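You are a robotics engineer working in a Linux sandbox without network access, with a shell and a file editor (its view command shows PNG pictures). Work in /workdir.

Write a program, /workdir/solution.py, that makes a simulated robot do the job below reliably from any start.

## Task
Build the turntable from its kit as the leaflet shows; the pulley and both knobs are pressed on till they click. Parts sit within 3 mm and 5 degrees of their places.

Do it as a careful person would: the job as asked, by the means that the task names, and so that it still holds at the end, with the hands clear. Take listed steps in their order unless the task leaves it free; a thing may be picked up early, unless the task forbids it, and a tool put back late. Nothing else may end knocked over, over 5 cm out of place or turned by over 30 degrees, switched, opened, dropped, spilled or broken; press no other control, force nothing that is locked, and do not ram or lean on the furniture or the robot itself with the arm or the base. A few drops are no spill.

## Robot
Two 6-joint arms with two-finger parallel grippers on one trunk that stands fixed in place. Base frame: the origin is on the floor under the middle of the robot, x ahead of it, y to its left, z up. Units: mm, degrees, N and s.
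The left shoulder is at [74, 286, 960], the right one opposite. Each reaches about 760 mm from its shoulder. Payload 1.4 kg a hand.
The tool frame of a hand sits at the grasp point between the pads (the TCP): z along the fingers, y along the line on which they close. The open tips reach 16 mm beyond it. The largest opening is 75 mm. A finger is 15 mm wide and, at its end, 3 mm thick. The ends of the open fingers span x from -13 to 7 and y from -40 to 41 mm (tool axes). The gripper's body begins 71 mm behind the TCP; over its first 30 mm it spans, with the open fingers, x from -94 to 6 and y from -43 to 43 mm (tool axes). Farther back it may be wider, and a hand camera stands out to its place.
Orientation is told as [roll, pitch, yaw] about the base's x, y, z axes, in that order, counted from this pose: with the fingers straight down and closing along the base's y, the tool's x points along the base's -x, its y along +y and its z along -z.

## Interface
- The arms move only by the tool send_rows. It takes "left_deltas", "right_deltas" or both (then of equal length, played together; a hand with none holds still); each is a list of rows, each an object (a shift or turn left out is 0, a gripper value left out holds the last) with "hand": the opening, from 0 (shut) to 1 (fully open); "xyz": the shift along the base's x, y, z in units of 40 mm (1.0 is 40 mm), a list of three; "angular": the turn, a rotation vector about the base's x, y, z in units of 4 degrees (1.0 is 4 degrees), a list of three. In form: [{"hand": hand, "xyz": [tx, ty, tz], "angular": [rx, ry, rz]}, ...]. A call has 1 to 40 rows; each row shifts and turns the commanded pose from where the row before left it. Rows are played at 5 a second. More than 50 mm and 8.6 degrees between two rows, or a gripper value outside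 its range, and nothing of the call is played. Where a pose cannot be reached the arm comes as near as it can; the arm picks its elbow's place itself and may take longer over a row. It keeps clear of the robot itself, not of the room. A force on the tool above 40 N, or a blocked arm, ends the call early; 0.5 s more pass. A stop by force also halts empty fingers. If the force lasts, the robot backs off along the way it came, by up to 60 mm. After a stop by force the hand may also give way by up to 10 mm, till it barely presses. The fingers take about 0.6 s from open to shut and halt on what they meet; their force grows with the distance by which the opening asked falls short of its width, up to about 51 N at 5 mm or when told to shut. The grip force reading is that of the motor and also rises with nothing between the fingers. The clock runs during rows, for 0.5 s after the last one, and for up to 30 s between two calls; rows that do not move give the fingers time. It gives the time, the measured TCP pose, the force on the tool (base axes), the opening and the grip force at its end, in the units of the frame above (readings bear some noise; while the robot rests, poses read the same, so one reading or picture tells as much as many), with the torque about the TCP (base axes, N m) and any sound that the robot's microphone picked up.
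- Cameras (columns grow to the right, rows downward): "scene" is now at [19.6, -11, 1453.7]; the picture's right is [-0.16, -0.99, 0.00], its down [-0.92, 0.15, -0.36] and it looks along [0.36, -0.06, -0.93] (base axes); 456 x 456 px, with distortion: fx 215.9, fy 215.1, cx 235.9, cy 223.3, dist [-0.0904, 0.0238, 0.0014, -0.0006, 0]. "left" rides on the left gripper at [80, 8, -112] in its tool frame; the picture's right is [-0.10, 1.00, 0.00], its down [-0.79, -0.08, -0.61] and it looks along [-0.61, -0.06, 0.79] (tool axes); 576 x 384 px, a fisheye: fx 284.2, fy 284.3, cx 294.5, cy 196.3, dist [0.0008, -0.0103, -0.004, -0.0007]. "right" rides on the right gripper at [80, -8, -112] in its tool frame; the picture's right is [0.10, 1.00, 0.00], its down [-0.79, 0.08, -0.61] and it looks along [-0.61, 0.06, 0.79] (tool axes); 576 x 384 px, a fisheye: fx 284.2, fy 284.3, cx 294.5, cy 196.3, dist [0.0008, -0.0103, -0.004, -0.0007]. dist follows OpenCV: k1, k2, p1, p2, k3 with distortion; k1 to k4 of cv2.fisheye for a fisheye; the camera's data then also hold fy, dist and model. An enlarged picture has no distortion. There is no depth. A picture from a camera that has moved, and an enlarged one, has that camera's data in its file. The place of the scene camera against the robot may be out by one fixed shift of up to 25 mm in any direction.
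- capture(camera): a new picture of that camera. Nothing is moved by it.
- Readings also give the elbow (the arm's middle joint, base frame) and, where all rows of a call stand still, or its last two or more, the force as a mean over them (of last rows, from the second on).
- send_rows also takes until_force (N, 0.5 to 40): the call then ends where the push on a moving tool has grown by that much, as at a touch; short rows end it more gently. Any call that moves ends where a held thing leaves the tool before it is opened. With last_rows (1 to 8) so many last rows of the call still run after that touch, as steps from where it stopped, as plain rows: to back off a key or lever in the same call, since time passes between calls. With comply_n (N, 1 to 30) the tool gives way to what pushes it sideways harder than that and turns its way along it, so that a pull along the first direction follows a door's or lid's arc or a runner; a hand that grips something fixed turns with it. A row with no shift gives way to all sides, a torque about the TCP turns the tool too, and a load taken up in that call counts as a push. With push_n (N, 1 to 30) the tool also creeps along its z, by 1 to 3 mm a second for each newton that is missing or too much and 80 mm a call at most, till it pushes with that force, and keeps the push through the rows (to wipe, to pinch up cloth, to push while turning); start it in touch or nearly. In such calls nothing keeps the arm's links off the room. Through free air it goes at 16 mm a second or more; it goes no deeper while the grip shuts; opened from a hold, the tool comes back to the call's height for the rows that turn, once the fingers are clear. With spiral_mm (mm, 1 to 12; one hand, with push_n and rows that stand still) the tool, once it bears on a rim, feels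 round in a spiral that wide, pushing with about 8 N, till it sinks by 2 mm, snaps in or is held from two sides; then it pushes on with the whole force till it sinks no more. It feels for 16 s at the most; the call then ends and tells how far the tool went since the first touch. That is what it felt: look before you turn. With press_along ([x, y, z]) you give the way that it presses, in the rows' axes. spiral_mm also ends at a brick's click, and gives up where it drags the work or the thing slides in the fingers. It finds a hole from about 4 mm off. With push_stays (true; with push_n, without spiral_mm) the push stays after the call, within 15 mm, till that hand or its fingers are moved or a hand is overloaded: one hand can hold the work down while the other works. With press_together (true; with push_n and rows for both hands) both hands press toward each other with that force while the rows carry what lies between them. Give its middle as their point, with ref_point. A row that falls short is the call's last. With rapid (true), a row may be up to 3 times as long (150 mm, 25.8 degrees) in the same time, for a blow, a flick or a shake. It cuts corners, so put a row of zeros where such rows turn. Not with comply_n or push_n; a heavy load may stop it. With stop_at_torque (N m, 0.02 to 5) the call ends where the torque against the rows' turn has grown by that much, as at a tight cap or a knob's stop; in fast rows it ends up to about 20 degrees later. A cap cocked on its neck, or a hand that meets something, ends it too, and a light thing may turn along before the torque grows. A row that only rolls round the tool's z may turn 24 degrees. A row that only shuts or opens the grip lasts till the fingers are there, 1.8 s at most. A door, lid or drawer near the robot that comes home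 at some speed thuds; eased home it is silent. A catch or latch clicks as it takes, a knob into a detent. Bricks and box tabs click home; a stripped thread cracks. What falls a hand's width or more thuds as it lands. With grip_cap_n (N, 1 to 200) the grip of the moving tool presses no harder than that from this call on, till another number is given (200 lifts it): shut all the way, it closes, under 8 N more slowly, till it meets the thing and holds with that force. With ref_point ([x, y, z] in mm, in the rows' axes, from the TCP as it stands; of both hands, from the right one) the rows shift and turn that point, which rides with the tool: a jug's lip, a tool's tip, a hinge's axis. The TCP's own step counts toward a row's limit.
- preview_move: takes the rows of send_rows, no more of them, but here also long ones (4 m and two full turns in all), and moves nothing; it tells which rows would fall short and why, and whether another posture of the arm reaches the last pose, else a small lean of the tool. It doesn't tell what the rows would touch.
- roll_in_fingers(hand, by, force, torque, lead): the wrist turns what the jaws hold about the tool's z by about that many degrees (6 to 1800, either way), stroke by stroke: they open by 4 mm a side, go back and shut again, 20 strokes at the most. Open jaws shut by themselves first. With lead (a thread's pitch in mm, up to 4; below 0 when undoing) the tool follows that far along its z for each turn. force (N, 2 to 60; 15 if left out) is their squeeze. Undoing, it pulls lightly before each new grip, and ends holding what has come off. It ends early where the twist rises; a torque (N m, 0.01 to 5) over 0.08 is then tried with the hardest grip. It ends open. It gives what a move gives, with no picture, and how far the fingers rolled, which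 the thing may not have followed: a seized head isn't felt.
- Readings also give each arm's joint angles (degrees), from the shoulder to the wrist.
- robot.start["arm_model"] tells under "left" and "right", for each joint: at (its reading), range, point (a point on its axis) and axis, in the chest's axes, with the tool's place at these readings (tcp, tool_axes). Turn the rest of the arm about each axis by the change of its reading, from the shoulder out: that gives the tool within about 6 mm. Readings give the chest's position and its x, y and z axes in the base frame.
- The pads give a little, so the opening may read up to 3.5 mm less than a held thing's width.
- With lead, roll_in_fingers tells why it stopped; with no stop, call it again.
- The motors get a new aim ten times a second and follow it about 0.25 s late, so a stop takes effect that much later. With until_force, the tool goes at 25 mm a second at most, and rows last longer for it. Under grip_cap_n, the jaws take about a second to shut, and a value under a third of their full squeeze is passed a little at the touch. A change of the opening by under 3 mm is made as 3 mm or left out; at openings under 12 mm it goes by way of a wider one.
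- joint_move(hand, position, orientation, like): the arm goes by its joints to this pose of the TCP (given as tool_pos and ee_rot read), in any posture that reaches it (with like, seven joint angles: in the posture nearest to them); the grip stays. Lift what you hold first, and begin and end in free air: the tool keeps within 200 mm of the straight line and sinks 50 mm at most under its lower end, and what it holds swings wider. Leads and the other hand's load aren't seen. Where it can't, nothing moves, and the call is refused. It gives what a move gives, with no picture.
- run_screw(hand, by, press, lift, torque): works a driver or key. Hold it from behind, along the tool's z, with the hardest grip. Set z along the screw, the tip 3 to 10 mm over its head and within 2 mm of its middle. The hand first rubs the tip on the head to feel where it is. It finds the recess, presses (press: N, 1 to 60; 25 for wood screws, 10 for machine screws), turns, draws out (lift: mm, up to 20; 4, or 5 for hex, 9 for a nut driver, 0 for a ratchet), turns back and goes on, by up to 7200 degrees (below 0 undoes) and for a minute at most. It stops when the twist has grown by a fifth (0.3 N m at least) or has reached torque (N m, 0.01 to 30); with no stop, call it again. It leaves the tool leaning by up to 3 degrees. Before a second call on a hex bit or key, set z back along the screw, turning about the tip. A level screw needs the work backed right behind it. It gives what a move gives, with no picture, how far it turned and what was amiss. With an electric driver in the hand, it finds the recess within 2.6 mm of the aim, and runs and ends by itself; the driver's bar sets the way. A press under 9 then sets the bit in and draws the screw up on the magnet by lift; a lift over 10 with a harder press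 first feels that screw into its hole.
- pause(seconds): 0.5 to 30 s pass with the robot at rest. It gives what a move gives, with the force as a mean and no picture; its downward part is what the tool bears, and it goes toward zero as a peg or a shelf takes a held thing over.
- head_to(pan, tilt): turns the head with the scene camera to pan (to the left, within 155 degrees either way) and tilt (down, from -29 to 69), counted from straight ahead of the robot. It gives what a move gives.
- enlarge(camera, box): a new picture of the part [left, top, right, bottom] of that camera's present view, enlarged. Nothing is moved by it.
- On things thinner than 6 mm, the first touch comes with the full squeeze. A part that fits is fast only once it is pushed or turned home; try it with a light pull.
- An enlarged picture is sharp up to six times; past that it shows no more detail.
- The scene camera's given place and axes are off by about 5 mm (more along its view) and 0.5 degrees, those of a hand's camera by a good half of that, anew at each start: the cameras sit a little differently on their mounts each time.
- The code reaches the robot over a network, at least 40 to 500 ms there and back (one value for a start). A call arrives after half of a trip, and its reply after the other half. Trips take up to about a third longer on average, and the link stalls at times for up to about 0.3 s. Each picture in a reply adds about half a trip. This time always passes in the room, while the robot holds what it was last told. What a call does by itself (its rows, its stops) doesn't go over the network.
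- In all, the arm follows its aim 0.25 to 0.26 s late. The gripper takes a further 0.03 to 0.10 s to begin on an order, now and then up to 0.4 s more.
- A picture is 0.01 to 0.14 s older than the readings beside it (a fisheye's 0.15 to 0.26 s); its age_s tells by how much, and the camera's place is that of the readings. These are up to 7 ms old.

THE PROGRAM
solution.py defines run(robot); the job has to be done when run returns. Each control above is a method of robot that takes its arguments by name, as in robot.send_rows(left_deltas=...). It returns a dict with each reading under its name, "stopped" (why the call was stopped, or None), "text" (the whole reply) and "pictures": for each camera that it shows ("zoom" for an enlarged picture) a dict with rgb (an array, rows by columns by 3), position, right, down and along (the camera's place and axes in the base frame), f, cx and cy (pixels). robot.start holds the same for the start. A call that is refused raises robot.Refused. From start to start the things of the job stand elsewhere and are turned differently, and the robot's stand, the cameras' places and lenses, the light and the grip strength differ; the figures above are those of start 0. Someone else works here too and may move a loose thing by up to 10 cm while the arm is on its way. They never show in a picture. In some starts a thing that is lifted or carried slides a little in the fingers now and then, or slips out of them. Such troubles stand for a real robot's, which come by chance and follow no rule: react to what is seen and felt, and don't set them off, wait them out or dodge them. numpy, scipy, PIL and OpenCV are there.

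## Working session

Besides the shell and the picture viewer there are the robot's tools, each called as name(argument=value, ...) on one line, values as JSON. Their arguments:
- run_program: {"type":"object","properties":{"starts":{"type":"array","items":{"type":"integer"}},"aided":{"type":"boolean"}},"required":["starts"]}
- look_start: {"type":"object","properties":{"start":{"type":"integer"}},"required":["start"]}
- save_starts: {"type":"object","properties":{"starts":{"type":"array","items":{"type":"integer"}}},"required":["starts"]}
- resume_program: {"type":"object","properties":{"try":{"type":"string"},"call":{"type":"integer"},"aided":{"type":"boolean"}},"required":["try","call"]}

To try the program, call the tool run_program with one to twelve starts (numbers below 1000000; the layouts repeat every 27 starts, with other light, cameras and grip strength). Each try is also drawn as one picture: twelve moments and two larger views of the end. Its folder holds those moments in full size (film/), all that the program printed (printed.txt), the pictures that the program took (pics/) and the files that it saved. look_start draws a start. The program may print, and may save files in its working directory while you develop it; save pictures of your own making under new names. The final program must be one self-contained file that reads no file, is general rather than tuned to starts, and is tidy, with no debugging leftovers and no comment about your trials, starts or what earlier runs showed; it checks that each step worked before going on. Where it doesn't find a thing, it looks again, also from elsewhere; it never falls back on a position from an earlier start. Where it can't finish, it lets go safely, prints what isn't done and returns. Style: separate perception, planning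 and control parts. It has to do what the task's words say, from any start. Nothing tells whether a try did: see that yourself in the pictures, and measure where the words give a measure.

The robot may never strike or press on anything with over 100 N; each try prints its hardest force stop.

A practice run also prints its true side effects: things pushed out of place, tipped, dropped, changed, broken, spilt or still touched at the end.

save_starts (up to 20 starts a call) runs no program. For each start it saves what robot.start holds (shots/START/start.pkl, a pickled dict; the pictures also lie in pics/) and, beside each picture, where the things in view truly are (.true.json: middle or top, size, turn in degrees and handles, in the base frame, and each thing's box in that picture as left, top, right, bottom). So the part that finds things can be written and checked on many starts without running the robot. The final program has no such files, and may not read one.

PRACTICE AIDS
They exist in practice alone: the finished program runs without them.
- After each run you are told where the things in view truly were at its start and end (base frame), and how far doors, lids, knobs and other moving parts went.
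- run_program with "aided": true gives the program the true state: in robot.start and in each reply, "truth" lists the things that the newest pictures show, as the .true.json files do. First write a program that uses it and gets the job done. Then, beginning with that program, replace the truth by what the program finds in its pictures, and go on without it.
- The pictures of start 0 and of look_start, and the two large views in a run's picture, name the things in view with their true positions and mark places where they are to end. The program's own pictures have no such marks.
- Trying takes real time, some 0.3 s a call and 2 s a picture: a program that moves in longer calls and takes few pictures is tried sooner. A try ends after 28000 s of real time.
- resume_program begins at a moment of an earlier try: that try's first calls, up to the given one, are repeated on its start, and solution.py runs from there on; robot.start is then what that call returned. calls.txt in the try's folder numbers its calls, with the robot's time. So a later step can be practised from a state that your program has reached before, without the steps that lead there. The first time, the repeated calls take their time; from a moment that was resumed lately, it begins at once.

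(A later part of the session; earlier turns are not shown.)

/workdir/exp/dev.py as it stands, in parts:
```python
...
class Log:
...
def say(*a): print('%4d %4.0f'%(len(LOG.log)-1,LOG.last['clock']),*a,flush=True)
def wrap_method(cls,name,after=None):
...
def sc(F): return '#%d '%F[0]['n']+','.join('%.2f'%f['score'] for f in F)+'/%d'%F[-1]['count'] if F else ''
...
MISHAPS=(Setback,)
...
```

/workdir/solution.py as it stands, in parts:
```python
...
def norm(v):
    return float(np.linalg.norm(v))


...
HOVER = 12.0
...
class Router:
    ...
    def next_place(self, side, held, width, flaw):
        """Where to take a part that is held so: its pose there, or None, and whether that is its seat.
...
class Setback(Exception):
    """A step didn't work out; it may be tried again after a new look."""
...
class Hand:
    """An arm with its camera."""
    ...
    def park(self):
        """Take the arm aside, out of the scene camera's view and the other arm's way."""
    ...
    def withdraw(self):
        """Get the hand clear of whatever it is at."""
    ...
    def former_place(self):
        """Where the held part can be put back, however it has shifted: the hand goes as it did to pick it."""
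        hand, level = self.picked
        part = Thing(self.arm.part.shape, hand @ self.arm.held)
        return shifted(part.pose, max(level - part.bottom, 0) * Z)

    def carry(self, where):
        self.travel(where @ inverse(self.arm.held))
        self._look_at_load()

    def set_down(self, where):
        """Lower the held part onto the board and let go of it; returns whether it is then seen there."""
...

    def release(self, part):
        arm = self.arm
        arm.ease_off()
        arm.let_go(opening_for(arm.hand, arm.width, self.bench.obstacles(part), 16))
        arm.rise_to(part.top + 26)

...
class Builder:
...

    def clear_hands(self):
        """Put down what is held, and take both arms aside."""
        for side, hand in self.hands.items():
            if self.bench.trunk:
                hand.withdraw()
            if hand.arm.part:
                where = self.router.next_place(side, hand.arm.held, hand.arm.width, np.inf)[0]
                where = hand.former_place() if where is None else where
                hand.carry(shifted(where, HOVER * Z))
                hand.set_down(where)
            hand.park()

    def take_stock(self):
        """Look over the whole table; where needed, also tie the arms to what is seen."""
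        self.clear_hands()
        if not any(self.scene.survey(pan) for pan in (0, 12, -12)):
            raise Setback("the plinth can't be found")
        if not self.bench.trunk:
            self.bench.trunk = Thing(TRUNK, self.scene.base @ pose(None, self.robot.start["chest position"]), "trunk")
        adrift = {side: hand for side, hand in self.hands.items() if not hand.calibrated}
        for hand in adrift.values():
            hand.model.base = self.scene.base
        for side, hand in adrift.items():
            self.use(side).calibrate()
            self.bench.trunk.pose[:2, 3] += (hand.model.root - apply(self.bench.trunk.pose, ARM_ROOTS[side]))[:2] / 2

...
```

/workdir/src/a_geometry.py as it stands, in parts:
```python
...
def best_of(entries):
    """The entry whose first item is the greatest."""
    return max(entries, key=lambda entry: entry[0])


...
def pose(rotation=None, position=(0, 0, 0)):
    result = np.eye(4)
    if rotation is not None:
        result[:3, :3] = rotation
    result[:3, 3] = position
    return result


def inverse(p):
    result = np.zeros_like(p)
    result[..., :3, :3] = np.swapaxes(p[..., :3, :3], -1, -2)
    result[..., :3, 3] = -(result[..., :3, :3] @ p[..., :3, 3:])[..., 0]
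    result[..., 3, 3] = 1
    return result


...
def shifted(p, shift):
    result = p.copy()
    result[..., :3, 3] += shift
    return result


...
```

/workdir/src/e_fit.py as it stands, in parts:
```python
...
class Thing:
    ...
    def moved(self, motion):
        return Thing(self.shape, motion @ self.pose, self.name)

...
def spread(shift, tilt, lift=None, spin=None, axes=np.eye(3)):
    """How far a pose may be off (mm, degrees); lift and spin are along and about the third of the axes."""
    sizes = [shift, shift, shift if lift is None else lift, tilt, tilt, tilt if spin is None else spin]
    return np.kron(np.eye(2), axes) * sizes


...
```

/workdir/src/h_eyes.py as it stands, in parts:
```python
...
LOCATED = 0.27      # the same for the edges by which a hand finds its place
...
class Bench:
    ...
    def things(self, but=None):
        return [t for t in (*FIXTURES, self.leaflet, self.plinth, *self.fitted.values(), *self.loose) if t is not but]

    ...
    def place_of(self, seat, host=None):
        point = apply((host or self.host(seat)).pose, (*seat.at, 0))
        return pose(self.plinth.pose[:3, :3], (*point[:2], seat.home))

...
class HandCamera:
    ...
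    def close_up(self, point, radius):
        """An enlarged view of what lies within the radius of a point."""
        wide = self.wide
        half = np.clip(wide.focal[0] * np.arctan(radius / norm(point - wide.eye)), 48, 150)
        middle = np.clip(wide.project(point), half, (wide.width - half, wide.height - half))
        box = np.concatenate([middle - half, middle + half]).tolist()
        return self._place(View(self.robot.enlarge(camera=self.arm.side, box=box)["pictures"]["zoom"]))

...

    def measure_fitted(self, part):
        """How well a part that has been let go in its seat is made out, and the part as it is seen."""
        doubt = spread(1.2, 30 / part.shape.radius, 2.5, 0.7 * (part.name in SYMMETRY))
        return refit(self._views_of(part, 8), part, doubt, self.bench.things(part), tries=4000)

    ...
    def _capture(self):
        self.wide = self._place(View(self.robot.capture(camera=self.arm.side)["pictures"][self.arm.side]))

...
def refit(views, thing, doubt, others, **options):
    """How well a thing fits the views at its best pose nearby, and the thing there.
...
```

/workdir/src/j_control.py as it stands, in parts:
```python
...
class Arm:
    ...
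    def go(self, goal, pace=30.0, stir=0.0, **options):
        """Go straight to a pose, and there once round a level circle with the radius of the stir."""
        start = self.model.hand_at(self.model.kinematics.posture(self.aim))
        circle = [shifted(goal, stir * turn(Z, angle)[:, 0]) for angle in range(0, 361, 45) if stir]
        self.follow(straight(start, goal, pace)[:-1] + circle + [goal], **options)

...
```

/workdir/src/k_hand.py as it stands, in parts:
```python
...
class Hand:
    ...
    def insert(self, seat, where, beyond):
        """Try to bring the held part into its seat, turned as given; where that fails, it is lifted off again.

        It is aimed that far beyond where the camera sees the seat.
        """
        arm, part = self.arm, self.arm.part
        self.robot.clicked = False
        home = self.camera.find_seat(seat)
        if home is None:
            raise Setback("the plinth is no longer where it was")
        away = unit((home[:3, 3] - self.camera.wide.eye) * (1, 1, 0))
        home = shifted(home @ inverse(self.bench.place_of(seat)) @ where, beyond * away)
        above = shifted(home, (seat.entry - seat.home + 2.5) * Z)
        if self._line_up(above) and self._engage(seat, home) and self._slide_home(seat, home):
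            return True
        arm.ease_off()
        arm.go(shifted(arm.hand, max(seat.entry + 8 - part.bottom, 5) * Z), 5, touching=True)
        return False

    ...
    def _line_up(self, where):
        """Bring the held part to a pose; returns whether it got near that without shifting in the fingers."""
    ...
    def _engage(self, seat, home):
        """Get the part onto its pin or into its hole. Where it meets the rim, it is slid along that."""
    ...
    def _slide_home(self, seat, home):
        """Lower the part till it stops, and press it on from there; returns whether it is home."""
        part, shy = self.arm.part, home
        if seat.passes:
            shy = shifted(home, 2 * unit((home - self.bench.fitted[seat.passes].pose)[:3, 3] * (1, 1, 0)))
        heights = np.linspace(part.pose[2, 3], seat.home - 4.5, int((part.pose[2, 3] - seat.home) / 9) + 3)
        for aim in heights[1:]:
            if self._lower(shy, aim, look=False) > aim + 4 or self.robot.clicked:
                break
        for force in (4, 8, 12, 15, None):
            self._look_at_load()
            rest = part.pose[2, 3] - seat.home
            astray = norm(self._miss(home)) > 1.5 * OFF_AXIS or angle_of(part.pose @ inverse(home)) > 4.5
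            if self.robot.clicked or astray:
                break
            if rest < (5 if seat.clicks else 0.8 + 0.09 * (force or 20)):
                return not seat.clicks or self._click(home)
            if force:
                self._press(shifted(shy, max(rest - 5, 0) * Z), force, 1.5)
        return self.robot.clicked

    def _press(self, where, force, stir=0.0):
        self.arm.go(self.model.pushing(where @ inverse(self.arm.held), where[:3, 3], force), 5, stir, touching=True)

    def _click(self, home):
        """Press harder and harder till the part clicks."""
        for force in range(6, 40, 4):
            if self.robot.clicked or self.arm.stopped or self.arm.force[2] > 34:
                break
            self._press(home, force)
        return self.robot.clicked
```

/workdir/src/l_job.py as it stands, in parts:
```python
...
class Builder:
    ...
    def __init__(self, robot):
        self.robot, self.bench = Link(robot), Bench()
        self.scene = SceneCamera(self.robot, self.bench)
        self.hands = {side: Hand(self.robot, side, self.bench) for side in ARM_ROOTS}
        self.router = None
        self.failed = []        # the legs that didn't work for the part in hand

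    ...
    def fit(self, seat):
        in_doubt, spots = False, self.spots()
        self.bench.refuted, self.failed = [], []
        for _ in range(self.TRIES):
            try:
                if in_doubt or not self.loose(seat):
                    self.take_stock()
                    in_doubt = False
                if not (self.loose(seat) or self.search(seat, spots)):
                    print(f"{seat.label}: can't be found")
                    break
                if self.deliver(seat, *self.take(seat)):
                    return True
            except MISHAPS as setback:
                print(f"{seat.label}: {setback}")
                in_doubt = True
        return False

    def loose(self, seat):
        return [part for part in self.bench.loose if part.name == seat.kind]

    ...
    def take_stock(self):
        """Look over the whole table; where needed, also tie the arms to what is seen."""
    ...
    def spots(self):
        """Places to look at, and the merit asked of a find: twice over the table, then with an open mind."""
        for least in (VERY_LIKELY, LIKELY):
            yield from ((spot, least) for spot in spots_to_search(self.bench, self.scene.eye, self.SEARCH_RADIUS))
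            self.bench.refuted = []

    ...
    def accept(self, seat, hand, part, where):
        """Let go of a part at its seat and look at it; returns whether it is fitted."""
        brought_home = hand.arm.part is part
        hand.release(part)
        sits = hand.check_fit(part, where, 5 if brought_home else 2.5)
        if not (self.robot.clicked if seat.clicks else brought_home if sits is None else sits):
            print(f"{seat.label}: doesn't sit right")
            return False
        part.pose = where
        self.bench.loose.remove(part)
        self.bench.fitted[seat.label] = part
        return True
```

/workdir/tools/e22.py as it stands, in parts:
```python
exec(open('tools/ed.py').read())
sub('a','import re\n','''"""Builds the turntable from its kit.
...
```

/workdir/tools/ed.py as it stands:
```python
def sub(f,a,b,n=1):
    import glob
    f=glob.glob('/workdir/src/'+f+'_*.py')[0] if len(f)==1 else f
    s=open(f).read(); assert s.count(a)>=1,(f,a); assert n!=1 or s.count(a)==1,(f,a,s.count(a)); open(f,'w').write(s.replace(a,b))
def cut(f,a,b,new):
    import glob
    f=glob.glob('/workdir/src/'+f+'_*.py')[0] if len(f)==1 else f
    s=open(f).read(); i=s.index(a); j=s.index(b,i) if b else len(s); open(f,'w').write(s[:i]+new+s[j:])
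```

```bash
cd /workdir && grep -n -B12 -A14 "press 26 " runs/013_start10/printed.txt | cut -c1-150 | grep -v " loc " | head -50; python - <<'E'
import pickle,re,glob,collections
# any sign of sounds lost between calls: slips w/o thud etc. Show forces at the end of the last call before a snap
import numpy as np
rows=[]
for f in sorted(glob.glob('runs/*/log.pkl')):
    try: L=pickle.load(open(f,'rb'))
    except Exception as e: continue
    L=L[0] if isinstance(L,tuple) else L
    L=L['log'] if isinstance(L,dict) else L
    prev=None; out=[]
    for e in L:
        n,k,r=e[:3]
        if n=='send_rows':
            side=[s for s in('left','right') if s+'_deltas' in k][0]
            F=r[side+'_wrist_force'][2]
            if r.get('heard')=='snap': out.append('%4.1f>%4.1f'%(prev,F))
            prev=F
    if out: print(f[5:17],*out,sep='  ')
E
```

```text
167- 217  393     held #156 0.54,0.53,0.51,0.25,0.17,0.39/202 [-0.9 -0.8 37.7] ax[-56.3  -0.5] at [ 65.9 111.3  63.6] t0.2
168- 217  393   lower to 6.7 at [0.9 1.1 7.8] [ 0.1 -0.1 -0.1] F [-1.  -0.3  0. ] 
169- 218  396   lower to 1.6 at [-0.6  0.4  2.3] [-0.   0.1 -0.1] F [-0.1  0.6  0.3] 
170- 219  398   lower to -4.5 at [ 0.5  0.3 -1.6] [ 0.1 -0.1 -0.1] F [-1.9 -0.9  1. ] 
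172- 221  398     held #163 0.58,0.57/173 [ 1.  -0.5 36.5] ax[-56.6   0.1] at [ 64.5 108.5  54. ] t0.6
173- 222  402   press 6 F [-2.1 -1.2  3. ] over [ 5.3  7.2 12.6] at [-1.1 -0.8 -3. ] 
174- 223  403   press 10 F [ 1.3 -0.9  7.5] over [ 9.8 12.5 21.1] at [-1.1 -1.1 -4.6] 
175- 224  405   press 14 F [-1.9 -1.5 10.8] over [14.5 17.3 29.1] at [-1.1 -2.1 -6.2] 
176- 225  407   press 18 F [-0.1 -1.  14.2] over [17.9 23.  36.4] at [-3.1 -2.3 -8.4] 
177- 226  409   press 22 F [-0.6 -0.8 16.8] over [22.5 28.8 44.3] at [-3.7 -2.7 -9.7] 
178: 227  411   press 26 F [-1.1 -1.5 16.8] over [27.6 34.  51.3] at [ -4.2  -3.8 -11.7] 
179- 228  413 !! stopped in row 5 (right hand): the force on the tool passed its limit at 44
180- 229  415   press 30 F [-1.5 -1.2  3.7] over [0. 0. 0.] at [ -6.8 -13.4 -23.4] 
181- 231  420   RETRY pulley
182- 231  420   next [ 65.1 110.   55.8] t0.0 lean 57 True 0.0s
184- 234  422     held #166 0.22,0.41,0.45,0.48,0.28,0.32/199 [ 2.8 -0.5 22.3] ax[-52.6   0. ] at [61.3 90.8 78.1] t2.0
185- 234  422   next [ 65.1 110.   55.8] t0.0 lean 53 True 0.0s
187- 237  429     held #173 0.52,0.52,0.63/213 [ 1.5  0.4 22.5] ax[-60.1   0.5] at [ 64.5 111.3  77.2] t8.1
188- 237  429   next [-166.4  200.5    2.7] t20.0 lean 40 False 58.8s
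190- 240  464     held #177 0.60,0.62/270 [ 1.9  0.4 21.6] ax[-60.1   0.4] at [-168.4  199.8   17.4] t19.6
192- 243  468     held #180 0.65,0.67/240 [ 2.  -0.3 21.7] ax[-60.1   0.6] at [-167.4  201.9    7.2] t19.8
012_start10/   9.3>10.8   7.8>12.8  16.2>21.1
012_start12/  16.6>18.7   9.4>13.2  11.1>13.1
013_start12/  12.7>14.3  11.5>14.3  14.7>12.2
013_start5/l  13.6>15.0   9.2>12.5   3.9>11.3
014_start10/  11.4>12.5   4.1> 6.8  13.9>16.4
014_start13/   5.3> 9.5  13.3>15.1  11.0>12.1
014_start2/l  12.5>17.9   5.0>12.7   3.8>12.9
014_start7/l   6.2> 8.1  10.2>16.6   9.8>10.9
016_start27/  11.2>14.1   9.6>12.1   5.7>15.6
016_start28/   8.3>12.1  12.9>13.0   7.6>13.8
016_start30/  12.7>16.1   9.0> 9.1  13.0>14.4
017_start31/  14.5>15.2  13.0>14.2  12.3>14.5
017_start33/   9.9>13.9   9.9> 8.0  13.7>16.9
017_start35/  10.4>14.8  13.0>15.2  14.0>15.2
017_start36/  11.8>10.5  15.0>16.9   3.4>10.3
018_start38/  11.1>12.8  11.3>13.2  17.8>17.1
018_start41/  10.8>13.2  10.0>14.3  12.2>12.9
018_start42/   7.3>11.1  10.1>12.9   9.9>10.9
018_start43/   8.8>10.3  13.0>12.1  13.8>14.9
018_start44/  10.1>14.7  14.2>15.5  13.8>17.2
018_start46/  12.3>11.6  10.7>13.7  14.8>17.1
018_start47/  11.7>11.9   5.5>19.2  14.5>15.2
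019_start44/   7.4>12.9  11.5>15.5  14.4>14.1
019_start45/  10.3>14.2   8.9>12.8   5.0>12.0
019_start48/  13.4>15.9   7.8>14.4   6.1> 8.7
019_start49/  11.6>13.9   8.1>11.4   5.8>11.8
019_start51/  13.7>16.0  15.5>15.8  11.8>14.6
019_start58/  14.5>15.5  11.7>11.8  12.6>18.2
020_start106  11.2>16.5  12.9>13.1  12.1>13.7
020_start53/  12.4>14.3  11.5>14.7  12.1>14.6
020_start54/  11.9>14.0   6.3> 6.2   4.3>13.0
020_start55/  11.0>14.4  11.1>15.1   8.7>11.2
020_start79/  14.9>17.7   9.3>13.8  11.8>13.9
020_start80/   9.7>11.1  13.3>13.3  12.0>15.1
021_start133  10.5>11.6  13.6>12.5  10.8>12.5
021_start56/   8.1>12.2  15.2>16.5  18.8>15.6
021_start57/  10.7>12.6   9.0>11.6  14.1>16.9
021_start59/  15.0>16.3  11.5>13.5   7.4>14.8
021_start60/  10.6>12.6  12.1>12.0   9.0>14.3
021_start61/   9.4>10.1  10.3>13.3  12.8>13.8
021_start62/  11.8>10.4   9.3>11.0  13.6>10.6
021_start63/   9.9>12.9  10.1>13.9  10.6>14.5
021_start64/  10.1>12.1  12.3>12.2
021_start65/  12.6>16.3   5.5>11.1   4.8>14.2
021_start66/  13.0>14.0  15.4>16.1  11.1>14.4
021_start67/  12.6>14.7   8.9>10.3   9.6> 8.2
```

```bash
cd /workdir && cat tools/dev.sh tools/final.sh; tail -12 exp/dev.py; python - <<'E'
exec(open('tools/ed.py').read())
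sub('k','''        if self._line_up(above) and self._engage(seat, home) and self._slide_home(seat, home):
            return True
''','''        if (self._line_up(above) and self._engage(seat, home) and self._slide_home(seat, home)) or self.robot.clicked:
            return True
''')
sub('k','''                return not seat.clicks or self._click(home)
            if force:
                self._press(shifted(shy, max(rest - 5, 0) * Z), force, 1.5)
        return self.robot.clicked
''','''                return not seat.clicks or self._click(home) or self._holds_fast(seat, home)
            if force:
                self._press(shifted(shy, max(rest - 5, 0) * Z), force, 1.5)
        return False
''')
cut('k','    def _click(self, home):',None,'''    def _click(self, home):
        """Press harder and harder; returns whether the part was heard to click."""
        for force in range(6, 32, 4):
            if self.robot.clicked or self.arm.stopped or self.arm.force[2] > 26:
                break
            self._press(home, force)
        return self.robot.clicked

    def _holds_fast(self, seat, home):
        """Whether the held part stays home under a light pull; a click can go unheard."""
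        hand = home @ inverse(self.arm.held)
        self.arm.go(hand, 6, touching=True)
        self.arm.go(shifted(hand, 9 * Z), 3, touching=True)
        fast = self.camera.height_over(seat) < 3
        self.arm.go(hand, 3, touching=True)
        return fast
''')
sub('h','''    def measure_fitted(self, part):''','''    def height_over(self, seat):
        """How far the held part is above its seat, whose host may have risen with it; infinite if that isn't seen."""
        self._capture()
        part, host, home = self.arm.part, self.bench.host(seat), self.bench.place_of(seat)
        views, point = [self.wide, self.close_up(part.pose[:3, 3], 35)], home[:3, 3]
        guesses = [host.moved(pose(None, share * (part.pose - home)[:3, 3])) for share in (0, 0.5, 1)]
        score, found = best_of(refit(views, guess, spread(1, 0.7, 1.5), self.bench.things(host), pivot=point,
                                     tries=4000) for guess in guesses)
        return (part.pose - found.pose @ inverse(host.pose) @ home)[2, 3] if score > LOCATED else np.inf

    def measure_fitted(self, part):''')
sub('l','''        self.failed = []        # the legs''','''        self.in_doubt = True    # whether things may have moved unseen
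        self.failed = []        # the legs''')
sub('l','''        in_doubt, spots = False, self.spots()
        self.bench.refuted, self.failed = [], []
''','''        spots, self.bench.refuted, self.failed = self.spots(), [], []
''')
sub('l','''                if in_doubt or not self.loose(seat):
                    self.take_stock()
                    in_doubt = False
''','''                if self.in_doubt or not self.loose(seat):
                    self.take_stock()
                    self.in_doubt = False
''')
sub('l','''                in_doubt = True
''','''                self.in_doubt = True
''')
sub('l','''        if not (self.robot.clicked if seat.clicks else brought_home if sits is None else sits):
''','''        if seat.clicks:
            sits, self.in_doubt = brought_home or self.robot.clicked, not self.robot.clicked
        if not (brought_home if sits is None else sits):
''')
E
```

```text
cd /workdir; cat src/[a-z]_*.py exp/dev.py > solution.py; python3 -c "import solution"
cd /workdir; cat src/[a-z]_*.py | grep -v '# DEV$' > solution.py; python3 -c "import solution"; python3 tools/unused.py
def _setback(s,*a): Exception.__init__(s,*a); say('SETBACK',*a)
Setback.__init__=_setback
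MISHAPS=(Setback,)
_run=run
def run(robot):
    global LOG
    LOG=Log(robot); t=time.process_time()
    try: _run(LOG)
    except Exception: traceback.print_exc(file=sys.stdout)
    finally:
        pickle.dump((LOG.log,FITS),open('log.pkl','wb'))
        say('cpu %.0f'%(time.process_time()-t)); print(' '*3000)
```

```bash
cd /workdir && python - <<'E'
exec(open('tools/ed.py').read())
sub('k','''                self._press(shifted(shy, max(rest - 5, 0) * Z), force, 1.5)
        return False
''','''                self._press(shifted(shy, max(rest - 5, 0) * Z), force, 1.5)
        return self.robot.clicked
''')
sub('k','''    def release(self, part):''','''    def set_down_here(self):
        """Lower the held part onto whatever is below it, and let go of it."""
        arm, height = self.arm, np.inf
        while arm.hand[2, 3] < height - 2:
            height = arm.hand[2, 3]
            arm.go(shifted(arm.hand, -7 * Z), 4, touching=True)
        self.release(arm.part)

    def release(self, part):''')
cut('l','    def clear_hands(self):','    def take_stock(self):','''    def clear_hands(self):
        """Put down what is held, and take both arms aside."""
        for hand in self.hands.values():
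            if hand.arm.part:
                self.put_down(hand)
            if self.bench.trunk:
                hand.withdraw()
            hand.park()

    def put_down(self, hand):
        """Set the held part down at a stop, else where it came from, else where it is."""
        arm = hand.arm
        for where in (self.router.next_place(arm.side, arm.held, arm.width, np.inf)[0], hand.former_place()):
            if arm.part and where is not None:
                try:
                    hand.withdraw()
                    hand.carry(shifted(where, HOVER * Z))
                    hand.set_down(where)
                except MISHAPS as setback:
                    print(setback)
        if arm.part:
            hand.set_down_here()

''')
E
cat > exp/deaf.py <<'E'
# test: no sounds; first _click of each part is skipped so that the pull test sees a loose part
_ga=Log.__getattr__
def _deaf(self,n):
    f=_ga(self,n)
    def g(**k):
        r=dict(f(**k)); r.pop('heard',None); return r
    return g
Log.__getattr__=_deaf
wrap_method(HandCamera,'height_over',lambda s,r,F,t,seat: say('  HEIGHT',seat.label,'%.1f'%r,sc(F),'F',s.arm.force,'part z %.1f'%(s.arm.part.pose[2,3]-seat.home)))
_ck=Hand._click; SEEN=set()
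def _click(self,home):
    key=tuple((home[:2,3]/30).round())
    if not any(norm(home[:2,3]-k)<10 for k in SEEN):
        SEEN.add(tuple(home[:2,3])); return False
    return _ck(self,home)
Hand._click=_click
_carry=Hand.carry; N=[0]
def _c(self,where):
    if self.arm.part.name=='idler' and N[0]<3:
        N[0]+=1
        if N[0]==3: _carry(self,shifted(where,40*Z))
        raise Setback('fake')
    return _carry(self,where)
Hand.carry=_c
E
cat src/[a-z]_*.py exp/dev.py exp/deaf.py > solution.py; python3 -c "import solution"; cp -r src bak/src_022
```

```text
(no output)
```

run_program(starts=[64,68])

```text
start 64: the program ran to its end; ended at 1351 s after 968 calls; force stops 0; side effects: none; picture: runs/022_start64/film.png
truly, at the start (base frame, mm): turntable plinth middle [465.0, 50.0, 797.0], turned -90.0 degrees; brass bearing middle [335.0, -268.0, 774.0], turned -119.0 degrees; steel spindle middle [429.0, -256.0, 793.0], turned 93.0 degrees; spoked platter middle [395.0, 350.0, 766.0], turned -90.0 degrees; cork mat middle [609.0, 381.0, 766.0], turned 41.0 degrees; record weight middle [349.0, -370.0, 772.0], turned -26.0 degrees; blue motor middle [633.0, 54.0, 782.0], turned -157.0 degrees; idler wheel middle [428.0, -149.0, 764.0], turned 56.0 degrees; arm pillar middle [759.0, -244.0, 764.0], turned -92.0 degrees; arm rest middle [500.0, -220.0, 793.0], turned -90.0 degrees; tone arm middle [586.0, -253.0, 771.0], turned 0.0 degrees; counterweight ring middle [340.0, -132.0, 766.0], turned 168.0 degrees; brass pulley middle [532.0, -353.0, 767.0], turned 157.0 degrees; cream knob middle [309.0, -212.0, 767.0], turned -40.0 degrees; cream knob middle [658.0, -106.0, 767.0], turned 84.0 degrees; turntable kit board middle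 [485.0, 50.0, 766.0], turned -90.0 degrees
truly, at the end (base frame, mm): turntable plinth middle [463.0, 49.0, 797.0], turned -90.0 degrees; steel spindle middle [451.0, 84.0, 823.0], turned 32.0 degrees; spoked platter middle [451.0, 84.0, 822.0], turned -90.0 degrees; cork mat middle [451.0, 84.0, 836.0], turned 2.0 degrees; record weight middle [450.0, 85.0, 857.0], turned 44.0 degrees; idler wheel middle [523.0, 157.0, 822.0], turned 107.0 degrees; arm pillar middle [526.0, -59.0, 818.0], turned 2.0 degrees; arm rest middle [444.0, -59.0, 815.0], turned -90.0 degrees; tone arm middle [463.0, -65.0, 845.0], turned -89.0 degrees; counterweight ring middle [557.0, -58.0, 846.0], turned 133.0 degrees; brass pulley middle [547.0, 159.0, 823.0], turned -163.0 degrees; cream knob middle [370.0, 177.0, 809.0], turned -68.0 degrees; cream knob middle [371.0, -23.0, 809.0], turned 105.0 degrees

start 68: the program ran to its end; ended at 1381 s after 980 calls; force stops 0; side effects: none; picture: runs/022_start68/film.png
truly, at the start (base frame, mm): turntable plinth middle [533.0, 43.0, 797.0], turned 100.0 degrees; brass bearing middle [436.0, -231.0, 774.0], turned -67.0 degrees; steel spindle middle [348.0, -65.0, 793.0], turned -52.0 degrees; spoked platter middle [419.0, 424.0, 766.0], turned -153.0 degrees; cork mat middle [648.0, 345.0, 766.0], turned -163.0 degrees; record weight middle [319.0, -316.0, 772.0], turned -150.0 degrees; blue motor middle [301.0, 22.0, 782.0], turned 148.0 degrees; idler wheel middle [300.0, -146.0, 764.0], turned 99.0 degrees; arm pillar middle [659.0, -296.0, 796.0], turned -178.0 degrees; arm rest middle [500.0, -220.0, 793.0], turned -90.0 degrees; tone arm middle [586.0, -253.0, 771.0], turned 0.0 degrees;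 counterweight ring middle [364.0, -255.0, 766.0], turned -10.0 degrees; brass pulley middle [331.0, -25.0, 767.0], turned -91.0 degrees; cream knob middle [459.0, -398.0, 763.0], turned -151.0 degrees; cream knob middle [660.0, -236.0, 767.0], turned -96.0 degrees; turntable kit board middle [485.0, 50.0, 766.0], turned -90.0 degrees
truly, at the end (base frame, mm): turntable plinth middle [531.0, 44.0, 797.0], turned 100.0 degrees; steel spindle middle [550.0, 12.0, 823.0], turned -20.0 degrees; spoked platter middle [550.0, 12.0, 822.0], turned -171.0 degrees; cork mat middle [550.0, 12.0, 836.0], turned 157.0 degrees; record weight middle [550.0, 13.0, 857.0], turned -54.0 degrees; blue motor middle [467.0, -79.0, 804.0], turned 118.0 degrees; idler wheel middle [490.0, -72.0, 822.0], turned 40.0 degrees; arm pillar middle [451.0, 139.0, 818.0], turned -127.0 degrees; arm rest middle [532.0, 153.0, 815.0], turned -80.0 degrees; tone arm middle [512.0, 156.0, 845.0], turned 100.0 degrees; counterweight ring middle [421.0, 134.0, 846.0], turned -124.0 degrees; brass pulley middle [467.0, -79.0, 823.0], turned -71.0 degrees; cream knob middle [644.0, -66.0, 809.0], turned -31.0 degrees; cream knob middle [609.0, 131.0, 809.0], turned -47.0 degrees
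```

```bash
cd /workdir; grep -h "HEIGHT\|RETRY\|fake\|fitted$\|survey\|Traceback\|built\|Not done" runs/022_start*/printed.txt | cut -c1-130 | grep -v "^\(bearing\|motor\|spindle\|platter\|mat\|rest\|pillar\|weight\|ring\|tone arm\)"
```

```text
  14    8 survey True 12s [-19.9  -0.1   0. ] t0.0 -90.0 mat [124 331   8] t0 0.85; platter [-90 300   7] t0 0.82; idler [ -57 -19
 230  319   HEIGHT pulley 5.8 #243 0.55,0.54,0.31/373 F [2.4 1.1 0.3] part z 8.2
 233  325   RETRY pulley
 270  366   HEIGHT pulley -0.0 #279 0.27,0.36,0.66/359 F [-2.1 -1.9 -1.2] part z 8.6
pulley: fitted
 291  390 survey True 7s [-19.8  -0.    0. ] t0.0 -90.0 mat [124 331   8] t0 0.91; platter [-90 300   7] t0 0.87; idler [ -57 -199
 329  447   HEIGHT tone knob 8.3 #336 0.67,0.67,0.26/237 F [-1.2 -1.1 -0.3] part z 9.4
 332  453   RETRY tone knob
 362  483   RETRY tone knob
 387  511   HEIGHT tone knob 0.4 #414 0.70,0.71,0.70/228 F [ 1.   3.  -4.9] part z 2.3
tone knob: fitted
 408  534 survey True 7s [-21.  -1.   0.] t0.0 -89.5 mat [124 331   8] t0 0.90; platter [-90 300   7] t0 0.87; idler [ -57 -199   
 451  595   HEIGHT volume knob 3.7 #468 0.77,0.77,0.76/298 F [ 0.6 -1.4 -0.5] part z 6.0
 454  601   RETRY volume knob
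 479  631   HEIGHT volume knob 0.5 #488 0.78,0.79,0.80/261 F [  3.9   3.4 -11.2] part z 3.5
volume knob: fitted
 499  651 survey True 6s [-22.   -1.1   0. ] t0.0 -89.7 mat [124 331   8] t0 0.90; platter [-90 300   7] t0 0.87; idler [ -57 -199
 519  690 SETBACK fake
idler: fake
 520  696 SETBACK fake
fake
 524  700 SETBACK fake
fake
 551  736 survey True 6s [-22.   -1.1   0. ] t0.0 -89.7 mat [124 331   8] t0 0.90; platter [-90 300   7] t0 0.87; ring [-145 -182 
idler: fitted
 741 1002 survey True 4s [-22.  -1.   0.] t0.0 -89.8 ring [-145 -182    8] t4 0.85; tone arm [ 101 -304   12] t2 0.69; weight [-13
The turntable is built.
  14    8 survey True 21s [48.  -6.9  0. ] t0.0 99.7 mat [163 295   8] t0 0.87; platter [-66 374   7] t0 0.79; idler [-185 -196   
 212  298   HEIGHT pulley 6.0 #232 0.66,0.66,0.57/385 F [ 0.4 -0.7 -0.7] part z 7.4
 215  305   RETRY pulley
 240  330   HEIGHT pulley -1.0 #257 0.48,0.68,0.66/383 F [ 1.2  0.1 -1.2] part z 5.8
pulley: fitted
 260  350 survey True 7s [48.1 -6.9  0. ] t0.0 99.7 mat [163 295   8] t0 0.93; platter [-66 374   7] t0 0.84; idler [-185 -196    
 311  427   HEIGHT tone knob 4.4 #478 0.62,0.63,0.61/289 F [ 0.2 -0.7 -2.2] part z 6.9
 314  433   RETRY tone knob
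 354  482   HEIGHT tone knob 0.4 #518 0.64,0.65,0.65/237 F [ 0.6 -0.2 -6.3] part z 2.8
tone knob: fitted
 375  504 survey True 9s [47.4 -7.5  0. ] t0.0 99.4 mat [163 295   8] t0 0.92; platter [-66 374   7] t0 0.84; idler [-185 -196    
 448  629   HEIGHT volume knob 4.6 #606 0.76,0.75,0.76/189 F [-1.  -0.5 -0.4] part z 6.8
 451  635   RETRY volume knob
 482  669   HEIGHT volume knob 0.5 #635 0.79,0.79,0.79/148 F [ 4.2 -1.  -4.7] part z 3.3
volume knob: fitted
 502  689 survey True 9s [45.9 -6.7  0. ] t0.0 100.1 mat [163 295   8] t0 0.91; platter [-66 374   7] t0 0.84; idler [-185 -196   
 516  724 SETBACK fake
idler: fake
 517  733 SETBACK fake
fake
 521  738 SETBACK fake
fake
 549  772 survey True 8s [45.8 -6.7  0. ] t0.0 100.1 mat [163 295   8] t0 0.92; platter [-66 374   7] t0 0.85; idler [-188 -199   
idler: fitted
 899 1253 survey True 3s [45.9 -6.7  0. ] t0.0 100.1 weight [-171 -367   13] t1 0.74; ring [-121 -305    7] t1 0.71 MISSING []
The turntable is built.
```

```bash
cd /workdir && python - <<'E'
exec(open('tools/ed.py').read())
sub('k','self.camera.height_over(seat) < 3','self.camera.height_over(seat) < 2.2')
E
sh tools/final.sh; sh tools/dev.sh; cp -r src bak/src_023; df -h . | tail -1; du -sh runs
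```

```text
2573 lines
/dev/vda        252G  4.9G   77G   6% /
3.3G	runs
```

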